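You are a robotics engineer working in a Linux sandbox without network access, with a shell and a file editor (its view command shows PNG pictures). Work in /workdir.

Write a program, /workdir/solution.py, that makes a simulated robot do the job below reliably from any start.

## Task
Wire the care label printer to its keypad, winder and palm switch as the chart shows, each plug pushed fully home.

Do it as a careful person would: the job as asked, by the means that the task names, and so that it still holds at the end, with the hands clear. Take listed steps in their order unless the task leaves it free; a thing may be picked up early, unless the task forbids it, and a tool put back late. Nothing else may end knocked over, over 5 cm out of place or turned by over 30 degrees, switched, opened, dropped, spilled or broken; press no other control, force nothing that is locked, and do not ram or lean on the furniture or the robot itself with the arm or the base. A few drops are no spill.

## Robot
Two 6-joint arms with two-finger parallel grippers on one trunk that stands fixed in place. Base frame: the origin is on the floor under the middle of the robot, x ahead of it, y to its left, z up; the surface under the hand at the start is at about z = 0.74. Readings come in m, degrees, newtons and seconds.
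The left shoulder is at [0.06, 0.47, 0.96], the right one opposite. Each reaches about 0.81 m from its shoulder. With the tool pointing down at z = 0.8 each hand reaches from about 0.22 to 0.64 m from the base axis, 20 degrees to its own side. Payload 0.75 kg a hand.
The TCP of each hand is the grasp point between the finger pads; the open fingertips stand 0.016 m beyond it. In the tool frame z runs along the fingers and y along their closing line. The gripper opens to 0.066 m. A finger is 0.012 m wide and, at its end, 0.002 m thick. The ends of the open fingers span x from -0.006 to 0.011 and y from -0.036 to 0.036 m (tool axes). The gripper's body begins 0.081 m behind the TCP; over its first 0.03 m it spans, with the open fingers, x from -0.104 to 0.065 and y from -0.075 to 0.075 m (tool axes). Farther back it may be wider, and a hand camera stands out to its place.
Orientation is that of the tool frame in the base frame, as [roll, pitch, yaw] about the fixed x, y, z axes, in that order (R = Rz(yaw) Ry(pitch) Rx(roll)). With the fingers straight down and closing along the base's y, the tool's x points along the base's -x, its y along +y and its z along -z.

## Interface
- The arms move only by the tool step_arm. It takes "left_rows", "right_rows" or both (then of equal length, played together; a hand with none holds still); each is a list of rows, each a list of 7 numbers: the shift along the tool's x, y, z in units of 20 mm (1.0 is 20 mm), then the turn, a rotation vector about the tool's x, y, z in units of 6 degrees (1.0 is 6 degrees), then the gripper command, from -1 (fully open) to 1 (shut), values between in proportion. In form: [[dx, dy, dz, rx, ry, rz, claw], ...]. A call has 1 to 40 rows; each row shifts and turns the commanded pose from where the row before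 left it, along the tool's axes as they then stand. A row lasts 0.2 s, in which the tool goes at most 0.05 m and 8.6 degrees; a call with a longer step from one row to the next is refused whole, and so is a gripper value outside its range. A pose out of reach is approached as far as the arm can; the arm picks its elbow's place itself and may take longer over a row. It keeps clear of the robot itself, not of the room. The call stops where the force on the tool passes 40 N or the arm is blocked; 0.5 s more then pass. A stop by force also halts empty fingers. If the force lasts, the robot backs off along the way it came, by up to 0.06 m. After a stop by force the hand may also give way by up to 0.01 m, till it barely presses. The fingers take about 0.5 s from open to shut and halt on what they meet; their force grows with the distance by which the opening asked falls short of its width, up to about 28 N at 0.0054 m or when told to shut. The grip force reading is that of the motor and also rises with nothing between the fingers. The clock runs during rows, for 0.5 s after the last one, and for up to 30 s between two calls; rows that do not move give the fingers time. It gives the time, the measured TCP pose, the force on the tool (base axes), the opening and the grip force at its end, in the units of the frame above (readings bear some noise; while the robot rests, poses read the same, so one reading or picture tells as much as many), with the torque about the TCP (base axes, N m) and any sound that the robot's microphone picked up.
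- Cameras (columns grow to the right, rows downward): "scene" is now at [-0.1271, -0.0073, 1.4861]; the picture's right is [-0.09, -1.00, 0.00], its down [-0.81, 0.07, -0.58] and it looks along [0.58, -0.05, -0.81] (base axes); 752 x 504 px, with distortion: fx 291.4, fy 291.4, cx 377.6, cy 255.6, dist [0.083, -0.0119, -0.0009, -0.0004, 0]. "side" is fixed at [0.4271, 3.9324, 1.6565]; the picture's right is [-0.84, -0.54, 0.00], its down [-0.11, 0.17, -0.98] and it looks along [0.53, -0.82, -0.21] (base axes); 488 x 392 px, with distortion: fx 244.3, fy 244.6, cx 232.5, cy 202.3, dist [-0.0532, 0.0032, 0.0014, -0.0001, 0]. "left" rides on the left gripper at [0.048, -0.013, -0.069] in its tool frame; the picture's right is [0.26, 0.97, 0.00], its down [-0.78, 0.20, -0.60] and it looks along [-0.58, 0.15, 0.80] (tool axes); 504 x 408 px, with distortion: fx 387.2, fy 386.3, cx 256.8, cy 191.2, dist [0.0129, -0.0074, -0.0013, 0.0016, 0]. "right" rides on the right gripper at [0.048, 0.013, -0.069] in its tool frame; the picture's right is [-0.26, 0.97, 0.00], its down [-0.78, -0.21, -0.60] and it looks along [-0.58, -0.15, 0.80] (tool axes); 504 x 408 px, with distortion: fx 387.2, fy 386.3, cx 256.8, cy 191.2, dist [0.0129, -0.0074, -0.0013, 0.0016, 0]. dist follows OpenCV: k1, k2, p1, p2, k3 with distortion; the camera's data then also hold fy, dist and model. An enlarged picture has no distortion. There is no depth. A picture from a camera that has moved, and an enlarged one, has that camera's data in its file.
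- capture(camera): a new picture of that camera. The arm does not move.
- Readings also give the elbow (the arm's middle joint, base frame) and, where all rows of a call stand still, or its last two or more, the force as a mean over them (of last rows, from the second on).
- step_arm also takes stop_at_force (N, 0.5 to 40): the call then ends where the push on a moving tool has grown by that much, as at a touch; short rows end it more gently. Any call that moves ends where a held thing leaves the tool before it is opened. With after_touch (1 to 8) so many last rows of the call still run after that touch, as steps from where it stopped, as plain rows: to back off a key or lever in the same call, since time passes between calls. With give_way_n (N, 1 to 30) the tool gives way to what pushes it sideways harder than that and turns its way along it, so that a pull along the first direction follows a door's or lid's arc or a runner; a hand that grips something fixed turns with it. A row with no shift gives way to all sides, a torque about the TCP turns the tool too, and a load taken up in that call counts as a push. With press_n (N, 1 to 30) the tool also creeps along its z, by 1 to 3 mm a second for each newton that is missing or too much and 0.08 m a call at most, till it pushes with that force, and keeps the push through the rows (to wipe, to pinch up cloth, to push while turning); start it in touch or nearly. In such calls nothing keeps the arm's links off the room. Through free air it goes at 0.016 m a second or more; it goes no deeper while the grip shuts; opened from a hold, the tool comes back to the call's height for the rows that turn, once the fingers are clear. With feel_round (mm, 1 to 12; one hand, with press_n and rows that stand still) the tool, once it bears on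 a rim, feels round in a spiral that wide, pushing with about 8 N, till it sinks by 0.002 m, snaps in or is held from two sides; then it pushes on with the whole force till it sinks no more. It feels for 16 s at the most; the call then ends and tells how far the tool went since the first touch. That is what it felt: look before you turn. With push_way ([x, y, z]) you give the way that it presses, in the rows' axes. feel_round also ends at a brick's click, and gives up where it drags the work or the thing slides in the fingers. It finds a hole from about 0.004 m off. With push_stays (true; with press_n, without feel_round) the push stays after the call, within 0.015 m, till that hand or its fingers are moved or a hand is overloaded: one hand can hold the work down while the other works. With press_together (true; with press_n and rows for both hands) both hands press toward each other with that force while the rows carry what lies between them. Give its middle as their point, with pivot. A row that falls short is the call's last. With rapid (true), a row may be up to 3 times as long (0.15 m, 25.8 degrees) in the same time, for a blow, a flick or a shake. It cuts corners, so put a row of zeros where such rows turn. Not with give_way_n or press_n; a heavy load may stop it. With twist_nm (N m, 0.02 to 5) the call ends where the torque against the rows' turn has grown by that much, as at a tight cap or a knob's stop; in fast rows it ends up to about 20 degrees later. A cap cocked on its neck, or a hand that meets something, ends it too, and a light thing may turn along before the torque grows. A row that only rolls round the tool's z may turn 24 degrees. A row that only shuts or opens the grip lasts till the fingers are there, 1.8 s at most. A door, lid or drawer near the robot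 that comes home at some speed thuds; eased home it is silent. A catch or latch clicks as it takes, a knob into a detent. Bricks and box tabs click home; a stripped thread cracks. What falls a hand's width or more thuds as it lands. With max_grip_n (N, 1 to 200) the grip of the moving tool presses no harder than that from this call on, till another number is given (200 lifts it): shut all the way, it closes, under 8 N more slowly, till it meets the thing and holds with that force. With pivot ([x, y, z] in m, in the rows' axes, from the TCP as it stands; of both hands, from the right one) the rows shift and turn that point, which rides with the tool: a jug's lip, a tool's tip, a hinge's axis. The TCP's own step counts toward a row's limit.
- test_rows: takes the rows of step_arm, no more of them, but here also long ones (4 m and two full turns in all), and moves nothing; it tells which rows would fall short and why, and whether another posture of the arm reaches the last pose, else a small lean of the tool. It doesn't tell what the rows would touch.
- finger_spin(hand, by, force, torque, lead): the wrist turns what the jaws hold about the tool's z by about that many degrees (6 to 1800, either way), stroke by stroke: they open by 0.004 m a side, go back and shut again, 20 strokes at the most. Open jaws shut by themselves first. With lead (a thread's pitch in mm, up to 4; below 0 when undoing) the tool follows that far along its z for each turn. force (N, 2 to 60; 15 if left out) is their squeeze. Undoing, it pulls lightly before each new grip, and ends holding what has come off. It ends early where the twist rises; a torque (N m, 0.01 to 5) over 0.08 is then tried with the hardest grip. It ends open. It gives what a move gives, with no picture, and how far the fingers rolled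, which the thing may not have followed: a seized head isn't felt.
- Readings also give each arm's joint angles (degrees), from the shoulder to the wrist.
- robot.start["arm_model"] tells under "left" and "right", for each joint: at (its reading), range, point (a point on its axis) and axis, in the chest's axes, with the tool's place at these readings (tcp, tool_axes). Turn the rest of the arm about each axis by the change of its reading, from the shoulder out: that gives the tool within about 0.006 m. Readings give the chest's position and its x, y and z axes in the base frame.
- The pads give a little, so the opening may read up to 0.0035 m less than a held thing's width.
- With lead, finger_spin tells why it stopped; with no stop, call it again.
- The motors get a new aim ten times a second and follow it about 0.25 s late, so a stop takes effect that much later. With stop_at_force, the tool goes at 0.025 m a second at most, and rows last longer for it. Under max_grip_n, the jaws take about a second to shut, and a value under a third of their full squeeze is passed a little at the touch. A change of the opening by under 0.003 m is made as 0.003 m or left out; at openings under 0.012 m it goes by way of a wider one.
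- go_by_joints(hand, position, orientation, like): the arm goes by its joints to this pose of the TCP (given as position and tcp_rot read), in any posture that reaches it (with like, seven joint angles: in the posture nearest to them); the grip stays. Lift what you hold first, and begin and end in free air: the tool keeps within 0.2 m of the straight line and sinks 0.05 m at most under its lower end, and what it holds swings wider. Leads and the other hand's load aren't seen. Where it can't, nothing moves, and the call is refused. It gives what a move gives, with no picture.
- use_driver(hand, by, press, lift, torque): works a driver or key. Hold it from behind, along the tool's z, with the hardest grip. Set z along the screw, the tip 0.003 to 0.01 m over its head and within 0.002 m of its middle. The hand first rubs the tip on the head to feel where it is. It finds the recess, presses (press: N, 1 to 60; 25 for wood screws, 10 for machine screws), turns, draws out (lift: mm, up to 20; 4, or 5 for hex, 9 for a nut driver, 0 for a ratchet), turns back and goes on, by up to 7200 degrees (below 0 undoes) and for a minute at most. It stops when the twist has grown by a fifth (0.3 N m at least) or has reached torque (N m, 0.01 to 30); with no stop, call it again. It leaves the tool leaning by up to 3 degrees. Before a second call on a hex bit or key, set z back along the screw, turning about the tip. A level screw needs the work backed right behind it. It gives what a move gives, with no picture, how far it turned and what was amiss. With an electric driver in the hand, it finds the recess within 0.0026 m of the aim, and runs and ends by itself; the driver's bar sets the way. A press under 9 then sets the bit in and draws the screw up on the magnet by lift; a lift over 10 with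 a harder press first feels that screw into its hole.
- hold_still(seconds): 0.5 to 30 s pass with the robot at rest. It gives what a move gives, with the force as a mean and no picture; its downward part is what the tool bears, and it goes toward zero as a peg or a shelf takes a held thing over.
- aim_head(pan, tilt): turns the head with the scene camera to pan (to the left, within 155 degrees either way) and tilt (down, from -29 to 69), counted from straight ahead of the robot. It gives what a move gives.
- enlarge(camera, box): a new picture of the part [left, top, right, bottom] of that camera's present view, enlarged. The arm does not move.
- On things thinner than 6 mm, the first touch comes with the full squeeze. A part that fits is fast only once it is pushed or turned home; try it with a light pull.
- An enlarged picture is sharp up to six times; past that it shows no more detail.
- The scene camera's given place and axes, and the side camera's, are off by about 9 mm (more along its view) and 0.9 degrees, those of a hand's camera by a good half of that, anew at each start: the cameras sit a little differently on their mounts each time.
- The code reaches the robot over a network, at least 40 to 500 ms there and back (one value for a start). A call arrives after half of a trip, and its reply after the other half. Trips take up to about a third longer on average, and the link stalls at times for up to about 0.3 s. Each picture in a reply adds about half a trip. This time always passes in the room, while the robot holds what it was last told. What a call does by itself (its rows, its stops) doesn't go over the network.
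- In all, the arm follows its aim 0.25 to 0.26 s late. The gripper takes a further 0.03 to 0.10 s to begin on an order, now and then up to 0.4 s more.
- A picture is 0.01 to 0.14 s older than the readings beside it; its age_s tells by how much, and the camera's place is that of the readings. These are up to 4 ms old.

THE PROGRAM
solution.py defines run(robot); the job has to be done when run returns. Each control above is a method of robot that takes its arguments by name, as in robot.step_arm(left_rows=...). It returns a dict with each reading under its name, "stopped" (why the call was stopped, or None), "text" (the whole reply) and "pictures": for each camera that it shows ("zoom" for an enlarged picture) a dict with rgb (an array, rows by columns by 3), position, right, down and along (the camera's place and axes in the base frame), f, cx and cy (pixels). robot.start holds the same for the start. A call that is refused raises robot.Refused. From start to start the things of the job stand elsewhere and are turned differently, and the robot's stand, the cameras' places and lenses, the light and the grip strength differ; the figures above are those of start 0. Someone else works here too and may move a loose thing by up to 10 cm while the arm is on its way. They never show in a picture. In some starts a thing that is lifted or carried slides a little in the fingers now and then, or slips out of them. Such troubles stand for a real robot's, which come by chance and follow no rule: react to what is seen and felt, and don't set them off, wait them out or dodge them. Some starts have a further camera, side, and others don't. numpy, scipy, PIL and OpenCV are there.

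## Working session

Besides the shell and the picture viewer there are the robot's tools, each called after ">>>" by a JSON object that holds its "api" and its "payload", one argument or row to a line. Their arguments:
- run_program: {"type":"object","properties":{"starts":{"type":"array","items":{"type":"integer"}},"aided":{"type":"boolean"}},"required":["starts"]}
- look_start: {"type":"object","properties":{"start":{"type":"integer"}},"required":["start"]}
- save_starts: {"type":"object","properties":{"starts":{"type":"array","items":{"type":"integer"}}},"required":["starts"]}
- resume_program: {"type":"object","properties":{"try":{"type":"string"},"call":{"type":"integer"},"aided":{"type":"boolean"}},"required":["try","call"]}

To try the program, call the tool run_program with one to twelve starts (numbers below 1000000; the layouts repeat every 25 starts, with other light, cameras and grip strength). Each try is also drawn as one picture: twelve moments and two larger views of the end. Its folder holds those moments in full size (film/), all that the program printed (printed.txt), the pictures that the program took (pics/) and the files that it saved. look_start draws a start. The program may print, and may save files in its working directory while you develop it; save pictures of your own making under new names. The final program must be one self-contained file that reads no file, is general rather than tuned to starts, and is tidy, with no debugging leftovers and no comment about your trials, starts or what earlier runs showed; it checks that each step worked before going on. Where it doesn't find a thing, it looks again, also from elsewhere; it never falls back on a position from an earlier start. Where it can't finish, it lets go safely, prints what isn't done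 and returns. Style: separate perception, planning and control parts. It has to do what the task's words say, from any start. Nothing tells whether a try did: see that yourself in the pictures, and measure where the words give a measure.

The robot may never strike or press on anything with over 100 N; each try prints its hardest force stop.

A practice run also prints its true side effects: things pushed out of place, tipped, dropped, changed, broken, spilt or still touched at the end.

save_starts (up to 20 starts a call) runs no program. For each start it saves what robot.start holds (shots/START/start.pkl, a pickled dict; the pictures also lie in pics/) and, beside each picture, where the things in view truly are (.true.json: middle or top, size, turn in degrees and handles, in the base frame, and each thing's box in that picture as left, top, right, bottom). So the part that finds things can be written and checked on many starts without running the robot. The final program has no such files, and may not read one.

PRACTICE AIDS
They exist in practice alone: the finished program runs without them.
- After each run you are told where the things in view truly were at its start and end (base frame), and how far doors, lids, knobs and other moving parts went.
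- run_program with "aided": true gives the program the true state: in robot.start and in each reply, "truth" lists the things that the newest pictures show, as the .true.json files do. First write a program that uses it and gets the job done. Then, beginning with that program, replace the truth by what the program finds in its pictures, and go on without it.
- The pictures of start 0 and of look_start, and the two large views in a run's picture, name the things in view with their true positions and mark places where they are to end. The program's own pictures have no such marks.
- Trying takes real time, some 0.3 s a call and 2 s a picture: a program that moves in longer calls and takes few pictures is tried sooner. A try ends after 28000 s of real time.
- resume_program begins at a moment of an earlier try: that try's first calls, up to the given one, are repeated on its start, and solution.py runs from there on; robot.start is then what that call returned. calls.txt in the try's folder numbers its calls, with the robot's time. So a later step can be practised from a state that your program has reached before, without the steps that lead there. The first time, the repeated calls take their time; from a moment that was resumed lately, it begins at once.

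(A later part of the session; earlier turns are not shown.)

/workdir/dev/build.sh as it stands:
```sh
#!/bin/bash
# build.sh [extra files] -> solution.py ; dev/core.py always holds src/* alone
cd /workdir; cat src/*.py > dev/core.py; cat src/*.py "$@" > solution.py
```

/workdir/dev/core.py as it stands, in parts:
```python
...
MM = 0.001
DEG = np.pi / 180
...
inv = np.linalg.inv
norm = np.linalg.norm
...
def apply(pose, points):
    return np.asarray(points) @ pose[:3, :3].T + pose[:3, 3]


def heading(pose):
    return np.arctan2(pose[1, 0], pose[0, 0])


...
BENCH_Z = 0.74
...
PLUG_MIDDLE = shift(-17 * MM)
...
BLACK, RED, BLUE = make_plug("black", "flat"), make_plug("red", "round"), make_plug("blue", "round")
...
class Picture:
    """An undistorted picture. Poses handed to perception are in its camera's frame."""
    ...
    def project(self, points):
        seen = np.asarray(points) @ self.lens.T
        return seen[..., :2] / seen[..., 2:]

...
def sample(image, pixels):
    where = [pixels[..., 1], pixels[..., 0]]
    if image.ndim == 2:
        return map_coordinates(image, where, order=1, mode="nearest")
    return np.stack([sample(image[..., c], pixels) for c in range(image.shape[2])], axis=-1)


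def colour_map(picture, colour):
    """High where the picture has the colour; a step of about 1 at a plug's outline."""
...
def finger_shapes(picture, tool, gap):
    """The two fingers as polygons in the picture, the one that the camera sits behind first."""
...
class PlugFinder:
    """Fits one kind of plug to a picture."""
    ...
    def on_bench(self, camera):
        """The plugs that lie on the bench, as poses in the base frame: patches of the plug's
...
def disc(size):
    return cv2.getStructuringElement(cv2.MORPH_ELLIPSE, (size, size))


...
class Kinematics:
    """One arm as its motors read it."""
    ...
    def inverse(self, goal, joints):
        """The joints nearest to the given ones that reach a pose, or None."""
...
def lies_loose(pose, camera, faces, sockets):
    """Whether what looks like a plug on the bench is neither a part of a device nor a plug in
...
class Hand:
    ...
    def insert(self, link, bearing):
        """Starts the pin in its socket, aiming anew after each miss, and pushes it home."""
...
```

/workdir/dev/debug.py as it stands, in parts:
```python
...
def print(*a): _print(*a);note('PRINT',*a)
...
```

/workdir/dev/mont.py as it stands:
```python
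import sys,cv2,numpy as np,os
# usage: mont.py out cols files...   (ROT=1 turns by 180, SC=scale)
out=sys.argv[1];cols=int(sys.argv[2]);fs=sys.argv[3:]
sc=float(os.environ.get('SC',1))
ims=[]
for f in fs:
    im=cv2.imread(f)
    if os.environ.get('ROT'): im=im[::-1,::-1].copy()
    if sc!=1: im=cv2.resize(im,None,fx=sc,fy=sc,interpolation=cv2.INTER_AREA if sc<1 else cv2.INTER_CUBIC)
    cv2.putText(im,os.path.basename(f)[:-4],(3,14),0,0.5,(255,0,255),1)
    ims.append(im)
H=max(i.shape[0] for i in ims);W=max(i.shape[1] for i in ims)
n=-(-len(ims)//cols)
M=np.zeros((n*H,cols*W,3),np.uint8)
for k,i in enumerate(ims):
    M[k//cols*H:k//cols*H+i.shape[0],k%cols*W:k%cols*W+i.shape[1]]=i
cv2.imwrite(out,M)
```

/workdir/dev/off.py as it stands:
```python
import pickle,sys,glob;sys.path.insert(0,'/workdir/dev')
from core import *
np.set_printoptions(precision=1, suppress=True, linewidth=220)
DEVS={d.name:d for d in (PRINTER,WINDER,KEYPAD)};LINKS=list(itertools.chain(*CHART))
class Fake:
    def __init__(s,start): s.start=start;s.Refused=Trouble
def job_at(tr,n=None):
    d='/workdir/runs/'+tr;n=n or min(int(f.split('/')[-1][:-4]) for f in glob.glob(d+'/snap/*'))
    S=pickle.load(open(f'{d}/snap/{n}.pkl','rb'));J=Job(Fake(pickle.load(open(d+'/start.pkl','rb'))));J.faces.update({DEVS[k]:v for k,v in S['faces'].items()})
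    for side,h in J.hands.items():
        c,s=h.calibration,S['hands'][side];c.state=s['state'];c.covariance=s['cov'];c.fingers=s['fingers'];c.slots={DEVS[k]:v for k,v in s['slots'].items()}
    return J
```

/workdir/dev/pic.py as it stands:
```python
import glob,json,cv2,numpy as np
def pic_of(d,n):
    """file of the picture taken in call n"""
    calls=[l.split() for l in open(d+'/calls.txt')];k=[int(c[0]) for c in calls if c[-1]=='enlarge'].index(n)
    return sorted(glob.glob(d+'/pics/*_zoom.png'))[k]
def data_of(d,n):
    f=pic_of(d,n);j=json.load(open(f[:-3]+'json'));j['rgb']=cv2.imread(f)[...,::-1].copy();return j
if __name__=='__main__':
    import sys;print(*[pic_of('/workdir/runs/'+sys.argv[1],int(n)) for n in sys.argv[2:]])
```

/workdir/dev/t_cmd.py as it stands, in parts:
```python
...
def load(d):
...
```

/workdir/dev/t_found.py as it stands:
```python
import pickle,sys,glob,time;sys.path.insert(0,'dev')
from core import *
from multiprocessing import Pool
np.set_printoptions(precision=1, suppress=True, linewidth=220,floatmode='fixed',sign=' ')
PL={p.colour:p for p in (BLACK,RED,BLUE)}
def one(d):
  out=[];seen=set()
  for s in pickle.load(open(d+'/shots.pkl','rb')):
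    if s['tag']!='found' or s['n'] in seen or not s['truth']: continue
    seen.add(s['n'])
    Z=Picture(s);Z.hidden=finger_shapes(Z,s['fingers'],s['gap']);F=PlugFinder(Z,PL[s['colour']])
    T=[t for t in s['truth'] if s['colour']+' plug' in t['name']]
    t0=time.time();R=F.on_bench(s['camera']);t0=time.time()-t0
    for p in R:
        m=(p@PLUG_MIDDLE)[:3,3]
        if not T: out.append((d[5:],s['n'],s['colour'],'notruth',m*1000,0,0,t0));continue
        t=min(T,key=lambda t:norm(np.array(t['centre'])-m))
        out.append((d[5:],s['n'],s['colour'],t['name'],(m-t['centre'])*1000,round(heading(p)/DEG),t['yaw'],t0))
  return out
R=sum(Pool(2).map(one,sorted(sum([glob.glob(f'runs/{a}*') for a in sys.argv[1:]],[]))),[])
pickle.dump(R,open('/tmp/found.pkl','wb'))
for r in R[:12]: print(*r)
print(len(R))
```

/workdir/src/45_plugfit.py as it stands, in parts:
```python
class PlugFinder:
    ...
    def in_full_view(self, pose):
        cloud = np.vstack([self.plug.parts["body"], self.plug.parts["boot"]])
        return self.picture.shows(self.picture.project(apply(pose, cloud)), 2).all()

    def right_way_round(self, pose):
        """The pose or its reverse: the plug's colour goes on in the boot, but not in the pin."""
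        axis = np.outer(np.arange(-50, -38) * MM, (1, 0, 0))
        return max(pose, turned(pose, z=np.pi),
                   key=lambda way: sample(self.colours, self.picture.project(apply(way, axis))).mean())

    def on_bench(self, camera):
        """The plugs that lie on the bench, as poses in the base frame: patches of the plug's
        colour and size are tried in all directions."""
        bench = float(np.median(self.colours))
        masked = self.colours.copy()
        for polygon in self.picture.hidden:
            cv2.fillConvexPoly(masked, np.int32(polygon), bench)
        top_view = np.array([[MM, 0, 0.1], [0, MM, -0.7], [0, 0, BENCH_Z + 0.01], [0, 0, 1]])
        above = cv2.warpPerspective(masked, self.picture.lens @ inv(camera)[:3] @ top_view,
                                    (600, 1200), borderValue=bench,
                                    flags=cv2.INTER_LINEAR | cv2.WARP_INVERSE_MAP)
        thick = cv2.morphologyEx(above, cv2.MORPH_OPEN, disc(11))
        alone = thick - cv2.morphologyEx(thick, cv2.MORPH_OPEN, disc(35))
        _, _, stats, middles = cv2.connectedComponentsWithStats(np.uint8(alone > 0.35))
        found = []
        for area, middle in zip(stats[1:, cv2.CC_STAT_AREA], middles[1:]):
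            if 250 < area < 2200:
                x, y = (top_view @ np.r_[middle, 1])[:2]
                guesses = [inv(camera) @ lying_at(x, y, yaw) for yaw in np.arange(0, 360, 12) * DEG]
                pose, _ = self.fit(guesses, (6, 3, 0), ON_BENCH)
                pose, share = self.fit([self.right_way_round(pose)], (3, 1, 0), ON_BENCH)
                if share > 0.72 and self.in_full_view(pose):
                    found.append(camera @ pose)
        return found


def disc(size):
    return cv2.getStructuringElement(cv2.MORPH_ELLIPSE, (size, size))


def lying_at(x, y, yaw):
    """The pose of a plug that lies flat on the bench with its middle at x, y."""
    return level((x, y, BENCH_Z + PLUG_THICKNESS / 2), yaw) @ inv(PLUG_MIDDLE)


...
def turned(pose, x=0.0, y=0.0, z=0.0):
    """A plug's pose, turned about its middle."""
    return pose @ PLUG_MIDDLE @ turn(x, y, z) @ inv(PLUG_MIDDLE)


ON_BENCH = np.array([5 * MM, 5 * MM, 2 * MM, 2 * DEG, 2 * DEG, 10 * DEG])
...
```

```bash
cd /workdir; cat > dev/t_missed.py <<'E'
import sys;sys.path.insert(0,'dev')
from off import *
from pic import *
PL={p.colour:p for p in (BLACK,RED,BLUE)}
def shot(tr,n,J=None):
    d='/workdir/runs/'+tr;J=J or job_at(tr)
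    C=[c for c in pickle.load(open(d+'/cmds.pkl','rb')) if c['n']<n][-1];a=J.hands[C['side']].arm
    a.joints=a.kinematics.inverse(C['pose'],np.radians(C['q'])[Kinematics.USED])
    P=Picture(data_of(d,n));P.hidden=finger_shapes(P,a.calibration.fingers,C['gap'])
    return P,a.camera,J
if __name__=='__main__':
  tr=sys.argv[1];J=job_at(tr)
  for n in sys.argv[3:]:
    P,cam,_=shot(tr,int(n),J);F=PlugFinder(P,PL[sys.argv[2]])
    fit=F.fit
    def f(*a,**k):
        r=fit(*a,**k);w=cam@r[0];print('   ',n,w[:3,3]*1000,round(heading(w)/DEG),round(r[1],2));return r
    F.fit=f
    print(n,[(p[:3,3]*1000,round(heading(p)/DEG),lies_loose(p,cam,J.faces,[])) for p in F.on_bench(cam)])
E
python3 dev/t_missed.py 032_start63 black 195 198 201 204 206 209 211; rm -f v/a.png; ROT=1 python3 dev/mont.py v/a.png 3 $(python3 dev/pic.py 032_start63 195 198 201 206 209 211)
```

```text
195 []
    198 [512.1 -90.8 749.8] 179 0.61
    198 [545.8 -91.2 749.3] 1 0.64
198 []
    201 [682.3  79.1 747.5] 0 0.0
    201 [648.3  79.1 747.5] 180 0.0
    201 [636.1  93.4 747.5] -145 0.55
    201 [637.9  92.8 746.1] -144 0.62
    201 [683.4 121.4 747.6] 30 0.55
    201 [660.  107.9 746.8] -152 0.73
    201 [511.9 132.3 746.1] 107 0.57
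    201 [513.3 131.9 744.7] 107 0.59
    201 [584.2 468.6 748.5] 0 0.38
    201 [584.2 468.1 749.1] -1 0.38
201 []
    204 [ 513.6 -371.3  746.1] -91 0.56
    204 [ 514.8 -337.9  743.1] 95 0.6
    204 [ 316.5 -349.   746. ] 156 0.36
    204 [ 313.6 -345.4  744.7] 150 0.39
    204 [ 619.7 -280.6  747.2] -74 0.52
    204 [ 620.9 -280.7  746.5] -71 0.52
    204 [545.3 -71.2 748.5] -4 0.68
    204 [543.9 -71.6 749.9] -5 0.7
204 []
    206 [ 349.7 -429.9  746.6] 175 0.24
    206 [ 349.6 -429.4  746. ] 173 0.21
    206 [ 548.1 -284.9  746.8] 32 0.5
    206 [ 520.8 -304.1  746.4] -140 0.39
    206 [ 638.5 -273.8  747.6] 2 0.65
    206 [ 637.9 -273.8  747.7] 3 0.63
    206 [ 624.4 -205.7  746. ] 171 0.46
    206 [ 658.  -211.1  745.7] -9 0.0
    206 [ 608.9 -208.5  749. ] -120 0.56
    206 [ 608.7 -208.8  749.3] -119 0.57
206 []
    209 [582.5 -90.1 746. ] -21 0.78
    209 [582.6 -89.  745.8] -19 0.73
    209 [505.4  53.9 748.6] 156 0.71
    209 [536.8  40.1 748.2] -24 0.9
    209 [701.2 183.8 748. ] 50 0.58
    209 [686.  161.1 751.4] -129 0.6
    209 [681.9 216.8 747.7] 53 0.57
    209 [668.4 193.4 751.6] -125 0.73
    209 [668.7 206.6 748.4] -148 0.7
    209 [699.4 225.3 752.1] 31 0.62
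209 [(array([536.8,  40.1, 748.2]), -24, True), (array([668.4, 193.4, 751.6]), -125, False)]
    211 [671.6 121.8 748.3] -152 0.7
    211 [671.4 121.9 748.3] -152 0.69
211 []
```

View /workdir/v/a.png

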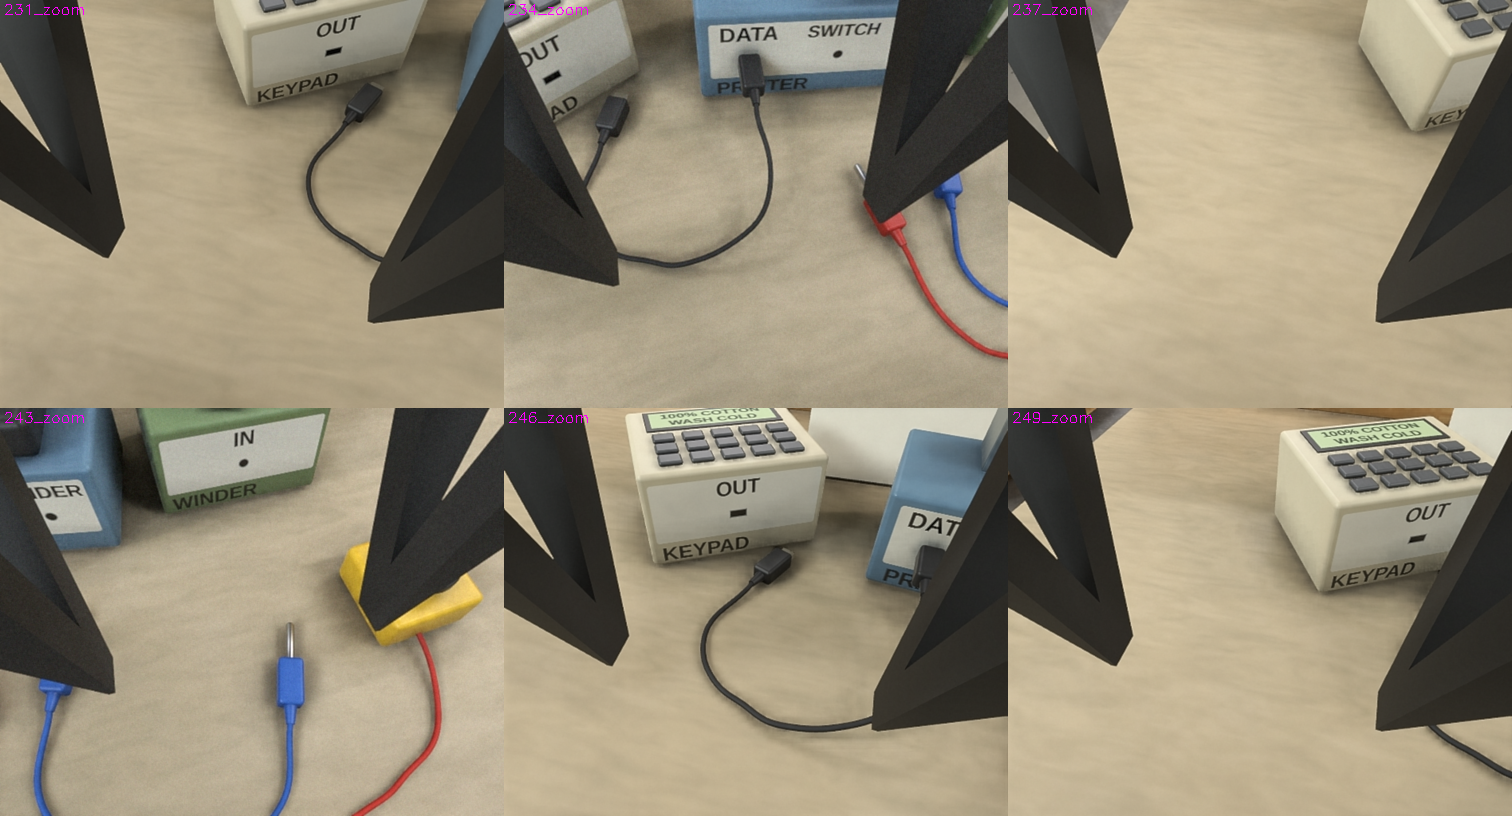

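```bash
cd /workdir; cat > /tmp/t.py <<'E'
import sys;sys.path.insert(0,'dev')
from t_missed import *
J=job_at('032_start63');out=[]
for n in (195,198,209):
    P,camera,_=shot('032_start63',n,J);self=PlugFinder(P,BLACK)
    bench = float(np.median(self.colours))
    masked = self.colours.copy()
    for polygon in self.picture.hidden:
        cv2.fillConvexPoly(masked, np.int32(polygon), bench)
    top_view = np.array([[MM, 0, 0.1], [0, MM, -0.7], [0, 0, BENCH_Z + 0.01], [0, 0, 1]])
    above = cv2.warpPerspective(masked, self.picture.lens @ inv(camera)[:3] @ top_view,(600, 1200), borderValue=bench,flags=cv2.INTER_LINEAR | cv2.WARP_INVERSE_MAP)
    thick = cv2.morphologyEx(above, cv2.MORPH_OPEN, disc(11))
    alone = thick - cv2.morphologyEx(thick, cv2.MORPH_OPEN, disc(35))
    c=np.s_[600:900,300:600]
    out.append(np.hstack([(above[c]-bench)*120+60,alone[c]*200,(alone[c]>.35)*255,(alone[c]>.6)*255]))
    print(cv2.connectedComponentsWithStats(np.uint8(alone > 0.35))[2][1:], alone[735:760,410:430].max())
cv2.imwrite('v/a.png',np.uint8(np.clip(np.vstack(out),0,255)))
E
rm -f v/a.png; python3 /tmp/t.py
```

```text
[[393 746  16  17 172]] 0.33350134
[[ 387  490   15    6   53]
 [ 254  495   15   15  174]
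 [ 236  550   12    7   36]
 [ 418  589    1    2    2]
 [ 395  596   58   30 1206]
 [ 377  739   10   11   59]] 0.33751106
[[ 423  602   69   33 1209]
 [ 580  717    7    7   21]
 [ 391  732   40   29  519]
 [ 431  742   13   11  111]
 [ 445  745    2    3    3]
 [ 481  789   14   16  154]
 [ 590  827   10   22  156]
 [ 572  854   20   25  307]
 [ 553  886   21   26  357]
 [ 577  901   22   25  342]] 0.42749596
```

View /workdir/v/a.png

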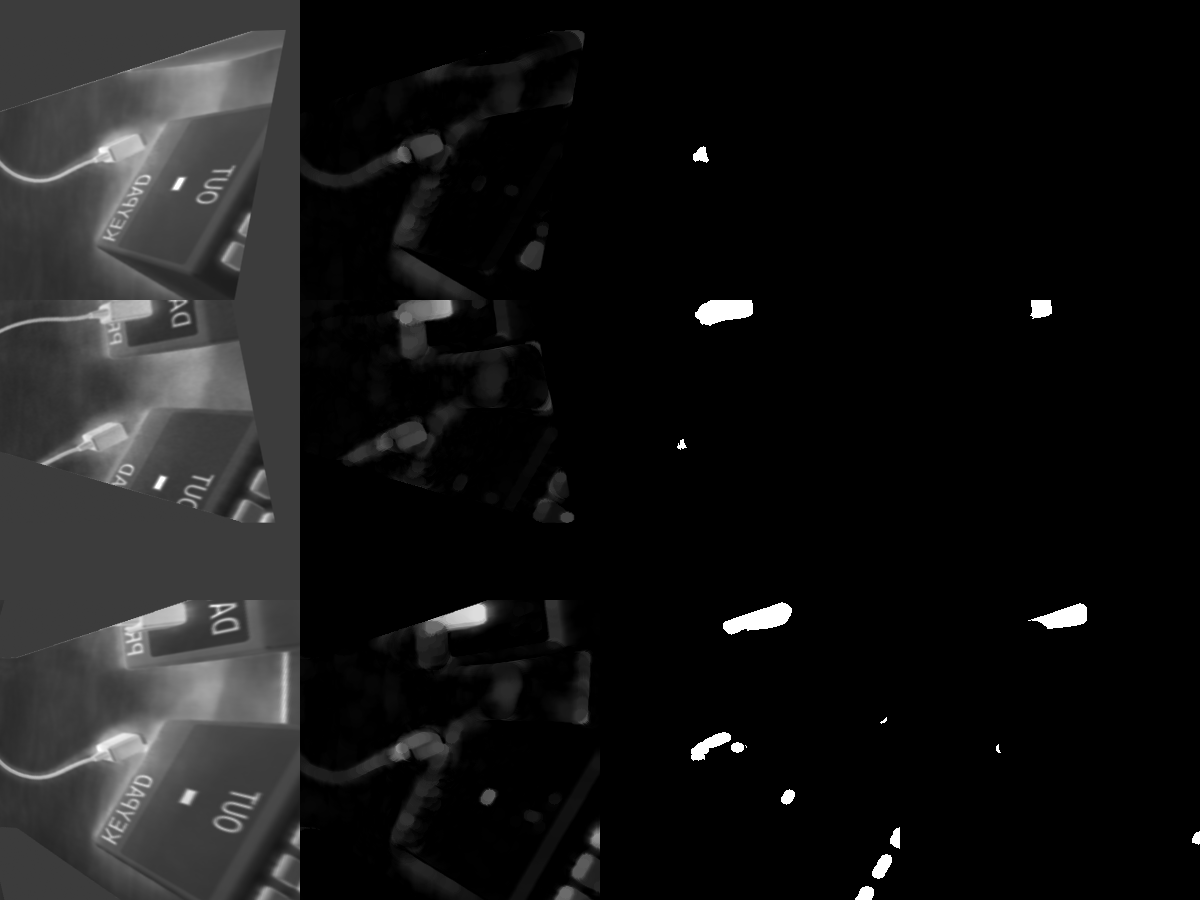

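```bash
cd /workdir; python3 - <<'E'
p='src/45_plugfit.py';s=open(p).read()
a=s.index('    def right_way_round');b=s.index('def disc(size)')
s=s[:a]+'''    def right_way_round(self, pose):
        """The pose or its reverse: the plug's colour goes on as a stripe in boot and cord."""
        lines = np.array([[(x, y, 0) for x in range(-56, -38)] for y in (0, -8, 8)]) * MM

        def stripe(way):
            middle, *sides = sample(self.colours, self.picture.project(apply(way, lines)))
            return (middle - np.mean(sides, axis=0)).mean()

        return max(pose, turned(pose, z=np.pi), key=stripe)

    def patches(self, camera):
        """The places (x, y) where the bench has a patch of the plug's colour and size."""
        bench = float(np.median(self.colours))
        masked = self.colours.copy()
        for polygon in self.picture.hidden:
            cv2.fillConvexPoly(masked, np.int32(polygon), bench)
        top_view = np.array([[MM, 0, 0.1], [0, MM, -0.7], [0, 0, BENCH_Z + 0.01], [0, 0, 1]])
        above = cv2.warpPerspective(masked, self.picture.lens @ inv(camera)[:3] @ top_view,
                                    (600, 1200), borderValue=bench,
                                    flags=cv2.INTER_LINEAR | cv2.WARP_INVERSE_MAP)
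        thick = cv2.morphologyEx(above, cv2.MORPH_OPEN, disc(11))
        alone = thick - cv2.morphologyEx(thick, cv2.MORPH_OPEN, disc(35))
        places = []
        for contrast in (0.35, 0.2):
            _, _, stats, middles = cv2.connectedComponentsWithStats(np.uint8(alone > contrast))
            for area, middle in zip(stats[1:, cv2.CC_STAT_AREA], middles[1:]):
                place = (top_view @ np.r_[middle, 1])[:2]
                if 250 < area < 2200 and all(norm(place - other) > 4 * MM for other in places):
                    places.append(place)
        return places

    def on_bench(self, camera):
        """The poses, in the base frame, of the plugs that seem to lie on the bench, best first."""
        found = []
        for x, y in self.patches(camera):
            guesses = [inv(camera) @ lying_at(x, y, yaw) for yaw in np.arange(0, 360, 12) * DEG]
            pose, _ = self.fit(guesses, (6, 3, 0), ON_BENCH)
            pose, share = self.fit([self.right_way_round(pose)], (3, 1, 0), ON_BENCH)
            if share > 0.72 and self.in_full_view(pose):
                found.append((share, camera @ pose))
        return [pose for _, pose in sorted(found, key=lambda one: -one[0])]


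'''+s[b:]
open(p,'w').write(s)
E
dev/build.sh dev/debug.py; python3 dev/t_missed.py 032_start63 black 195 198 209 | grep -v '^  '
cat > /tmp/ev.py <<'E'
import pickle,numpy as np
np.set_printoptions(precision=0, suppress=True)
R=pickle.load(open('/tmp/found.pkl','rb'))
n=0;E=[];K=set()
for r in R:
    e=(r[5]-90-r[6]+180)%360-180
    if np.linalg.norm(r[4][:2])>35 or abs(e)>12: print(*r[:7],'err',e,r[8:]);n+=1
    else: E.append(np.r_[r[4],e]);K.add((r[0],r[1],r[6]))
print(n,len(R),len(K),np.std(E,0),np.max([r[7] for r in R]))
E
python3 /tmp/ev.py | tail -1
sed -i "s/t\['yaw'\],t0))/t['yaw'],t0,lies_loose(p,s['camera'],{DV[k]:v for k,v in s['faces'].items()},[])))/; s/^def one/DV={d.name:d for d in (PRINTER,WINDER,KEYPAD)}\ndef one/" dev/t_found.py
time python3 dev/t_found.py 029 030 031 032 >/dev/null; python3 /tmp/ev.py
```

```text
195 [(array([535.8,  41.2, 749.6]), -24, True), (array([537.3,  41. , 748.2]), -24, True)]
198 [(array([520.7,  29.2, 748.2]), -25, True)]
209 [(array([536.8,  40.1, 748.2]), -24, True), (array([537.2,  40.2, 747.8]), -24, True), (array([668.4, 193.4, 751.6]), -125, False)]
11 389 371 [10.  5.  4.  1.] 3.2679080963134766
029_start0 41 black black plug [123.  12.  -3.] 92 -105.0 err 107.0 (False,)
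029_start0 52 black black plug [124.  11.  -3.] 90 -105.0 err 105.0 (False,)
029_start10 57 black black plug [ 245. -292.   -4.] -83 -122.0 err -51.0 (False,)
029_start10 57 black black plug [ 243. -286.   -3.] -87 -122.0 err -55.0 (False,)
029_start3 39 black black plug [165. -56.  -5.] -85 -79.0 err -96.0 (False,)
030_start29 43 blue blue plug [-85.  97.   0.] 4 -124.0 err 38.0 (True,)
031_start31 231 black black plug [  71. -339.   -3.] -90 -44.0 err -136.0 (False,)
031_start31 297 black black plug [  78. -262.   -2.] 85 -79.0 err 74.0 (False,)
031_start31 297 black black plug [  78. -273.   -2.] -92 -79.0 err -103.0 (False,)
031_start39 161 black black plug [  96. -268.   -5.] 94 -75.0 err 79.0 (False,)
031_start39 164 black black plug [ 50.   9. -29.] 14 -79.0 err 3.0 (False,)
031_start39 294 blue blue plug [-12. 152.   1.] 15 -107.0 err 32.0 (True,)
031_start39 514 blue blue plug [-65. 136. -37.] 14 -79.0 err 3.0 (True,)
032_start63 182 black black plug [163. 170.   0.] -124 -116.0 err -98.0 (False,)
032_start63 182 black black plug [182. 137.   1.] -129 -116.0 err -103.0 (False,)
032_start63 416 black black plug [  22. -298.  -41.] -90 -97.0 err -83.0 (False,)
032_start63 467 black black plug [  21. -298.  -40.] -88 -97.0 err -81.0 (False,)
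17 527 373 [9. 5. 3. 1.] 7.395169496536255
real	7m21.615s
user	12m30.621s
sys	0m1.230s
```

```bash
cd /workdir; rm -f v/a.png; ROT=1 SC=0.6 python3 dev/mont.py v/a.png 3 runs/030_start29/dbg/043.jpg runs/031_start39/dbg/294.jpg runs/031_start39/dbg/514.jpg; python3 - <<'E'
import pickle,sys;sys.path.insert(0,'dev')
for d,n in (('030_start29',43),('031_start39',294),('031_start39',514)):
    for s in pickle.load(open(f'runs/{d}/shots.pkl','rb')):
        if s['n']==n: print(d,n,[(t['name'],t['centre'],t['yaw']) for t in s['truth'] if 'plug' in t['name']]);break
E
```

```text
030_start29 43 [('black plug', [0.325, 0.053, 0.747], -86.0), ('black plug', [0.339, -0.132, 0.747], -86.0), ('blue plug', [0.436, -0.231, 0.747], -124.0), ('blue plug', [0.398, -0.376, 0.747], -118.0), ('red plug', [0.425, -0.144, 0.747], -78.0)]
031_start39 294 [('black plug', [0.475, 0.071, 0.784], -79.0), ('black plug', [0.443, -0.09, 0.747], -75.0), ('blue plug', [0.465, -0.247, 0.747], -107.0), ('blue plug', [0.401, -0.383, 0.747], -98.0), ('red plug', [0.401, -0.145, 0.747], -89.0)]
031_start39 514 [('black plug', [0.475, 0.071, 0.784], -79.0), ('black plug', [0.443, -0.09, 0.747], -75.0), ('blue plug', [0.52, -0.231, 0.785], -79.0), ('blue plug', [0.474, -0.386, 0.747], -89.0), ('red plug', [0.401, -0.145, 0.747], -89.0)]
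```

View /workdir/v/a.png

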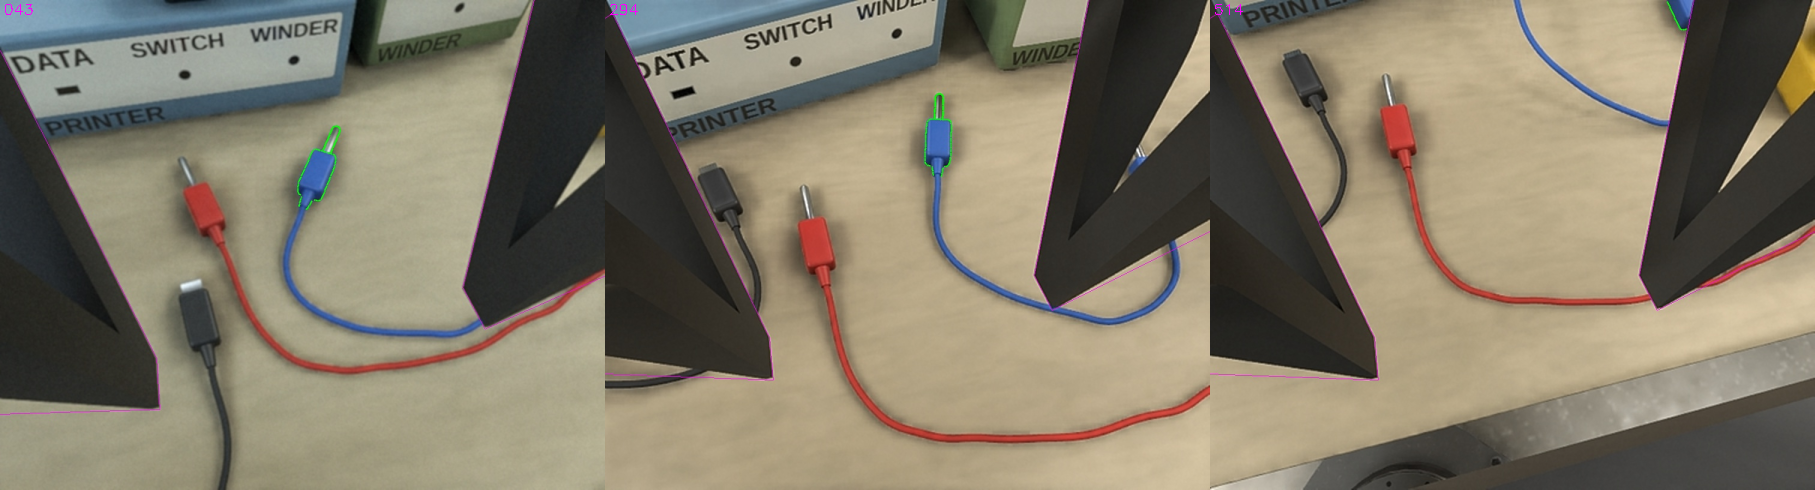

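```bash
cd /workdir; cat > /tmp/t.py <<'E'
import pickle,sys,glob;sys.path.insert(0,'dev')
from core import *
np.set_printoptions(precision=2, suppress=True, linewidth=220)
V={}
for d in sorted(glob.glob('runs/02[6-9]*')+glob.glob('runs/03*')):
    try: S=pickle.load(open(d+'/shots.pkl','rb'))
    except: continue
    for s in S:
        if s['tag']!='found': continue
        Z=Picture(s);px=Z.project(apply(s['pose'],[(x*MM,y*MM,.007) for x in (-25,-17,-9) for y in (-3,0,3)]))
        V.setdefault(s['colour'],[]).append([np.median(sample(colour_map(Z,c),px)) for c in ('red','blue','black')]+[np.median(colour_map(Z,c)) for c in ('red','blue','black')])
for c,v in V.items(): print(c,len(v));print(np.percentile(v,[0,2,50,98,100],axis=0))
E
python3 /tmp/t.py
```

```text
black 334
[[-0.24 -0.31 -5.15 -0.02 -0.28 -5.43]
 [-0.17 -0.2  -4.75 -0.   -0.26 -5.39]
 [-0.03 -0.   -4.3   0.06 -0.19 -5.16]
 [ 0.03  0.12 -3.94  0.09 -0.1  -4.93]
 [ 0.07  0.16 -3.51  0.14 -0.09 -4.87]]
blue 274
[[-1.27  0.01 -5.58 -0.02 -0.29 -5.39]
 [-1.24  0.34 -5.47 -0.01 -0.28 -5.33]
 [-0.95  0.73 -5.25  0.06 -0.19 -5.14]
 [-0.44  0.94 -4.97  0.14 -0.1  -4.8 ]
 [-0.04  0.95 -4.03  0.15 -0.08 -4.76]]
red 41
[[ 0.91 -0.68 -5.51 -0.02 -0.28 -5.4 ]
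 [ 0.92 -0.67 -5.5  -0.02 -0.27 -5.36]
 [ 1.   -0.61 -5.28  0.06 -0.21 -5.13]
 [ 1.05 -0.52 -5.    0.1  -0.1  -4.81]
 [ 1.06 -0.52 -4.98  0.14 -0.09 -4.78]]
```

```bash
cd /workdir; python3 - <<'E'
p='src/45_plugfit.py';s=open(p).read()
s=s.replace('''        bench = float(np.median(self.colours))
        masked = self.colours.copy()
''','''        grey = -np.inf if self.plug.colour == "black" else 0.1      # must not stand out from wood
        masked = np.maximum(self.colours, grey)
        bench = float(np.median(masked))
''')
s=s.replace('''        places = []
        for contrast in (0.35, 0.2):
            _, _, stats, middles = cv2.connectedComponentsWithStats(np.uint8(alone > contrast))
            for area, middle in zip(stats[1:, cv2.CC_STAT_AREA], middles[1:]):
                place = (top_view @ np.r_[middle, 1])[:2]
                if 250 < area < 2200 and all(norm(place - other) > 4 * MM for other in places):
                    places.append(place)
        return places
''','''        for contrast in (0.35, 0.2):
            _, _, stats, middles = cv2.connectedComponentsWithStats(np.uint8(alone > contrast))
            for area, middle in zip(stats[1:, cv2.CC_STAT_AREA], middles[1:]):
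                if 250 < area < 2200:
                    yield (top_view @ np.r_[middle, 1])[:2]
''')
a=s.index('    def on_bench');b=s.index('def disc(size)')
s=s[:a]+'''    def on_bench(self, camera):
        """The poses, in the base frame, of the plugs that seem to lie on the bench."""
        found = []
        for place in self.patches(camera):
            if any(norm((pose @ PLUG_MIDDLE)[:2, 3] - place) < 0.015 for pose in found):
                continue
            guesses = [inv(camera) @ lying_at(*place, yaw * DEG) for yaw in range(0, 360, 12)]
            pose, _ = self.fit(guesses, (6, 3, 0), ON_BENCH)
            pose, share = self.fit([self.right_way_round(pose)], (3, 1, 0), ON_BENCH)
            if share > 0.72 and self.in_full_view(pose):
                found.append(camera @ pose)
        return found


'''+s[b:]
open(p,'w').write(s)
E
dev/build.sh dev/debug.py; time python3 dev/t_found.py 029 030 031 032 >/dev/null; python3 /tmp/ev.py
```

```text
029_start0 41 black black plug [123.  12.  -3.] 92 -105.0 err 107.0 (False,)
029_start0 52 black black plug [124.  11.  -3.] 90 -105.0 err 105.0 (False,)
029_start10 57 black black plug [ 245. -292.   -4.] -83 -122.0 err -51.0 (False,)
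029_start3 39 black black plug [165. -56.  -5.] -85 -79.0 err -96.0 (False,)
029_start3 99 black black plug [ 40.  -3. -27.] 5 -83.0 err -2.0 (True,)
030_start29 54 black black plug [ 218. -167.    1.] 155 -86.0 err 151.0 (False,)
031_start31 190 black black plug [208. -22. -35.] 41 -84.0 err 35.0 (True,)
031_start31 190 black black plug [204.  16. -35.] 159 -84.0 err 153.0 (True,)
031_start31 231 black black plug [  71. -339.   -3.] -90 -44.0 err -136.0 (False,)
031_start31 297 black black plug [  78. -273.   -2.] -92 -79.0 err -103.0 (False,)
031_start31 323 black black plug [207. -23. -36.] 153 -85.0 err 148.0 (True,)
031_start35 55 black black plug [-1.  1.  1.] 148 -122.0 err -180.0 (True,)
031_start39 161 black black plug [  96. -268.   -5.] 94 -75.0 err 79.0 (False,)
031_start39 164 black black plug [ 50.   9. -29.] 14 -79.0 err 3.0 (False,)
032_start63 182 black black plug [182. 137.   1.] -129 -116.0 err -103.0 (False,)
032_start63 182 black black plug [163. 170.   0.] -124 -116.0 err -98.0 (False,)
032_start63 182 black black plug [181. 136.   1.] -129 -116.0 err -103.0 (False,)
032_start63 416 black black plug [  22. -298.  -41.] -90 -97.0 err -83.0 (False,)
032_start63 467 black black plug [  21. -298.  -40.] -88 -97.0 err -81.0 (False,)
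19 454 374 [10.  5.  4.  1.] 6.899080991744995
real	7m38.187s
user	12m43.645s
sys	0m0.615s
```

```bash
cd /workdir; rm -f v/a.png; ROT=1 SC=0.6 python3 dev/mont.py v/a.png 3 runs/031_start35/dbg/055.jpg runs/031_start31/dbg/190.jpg runs/029_start3/dbg/099.jpg
```

```text
(no output)
```

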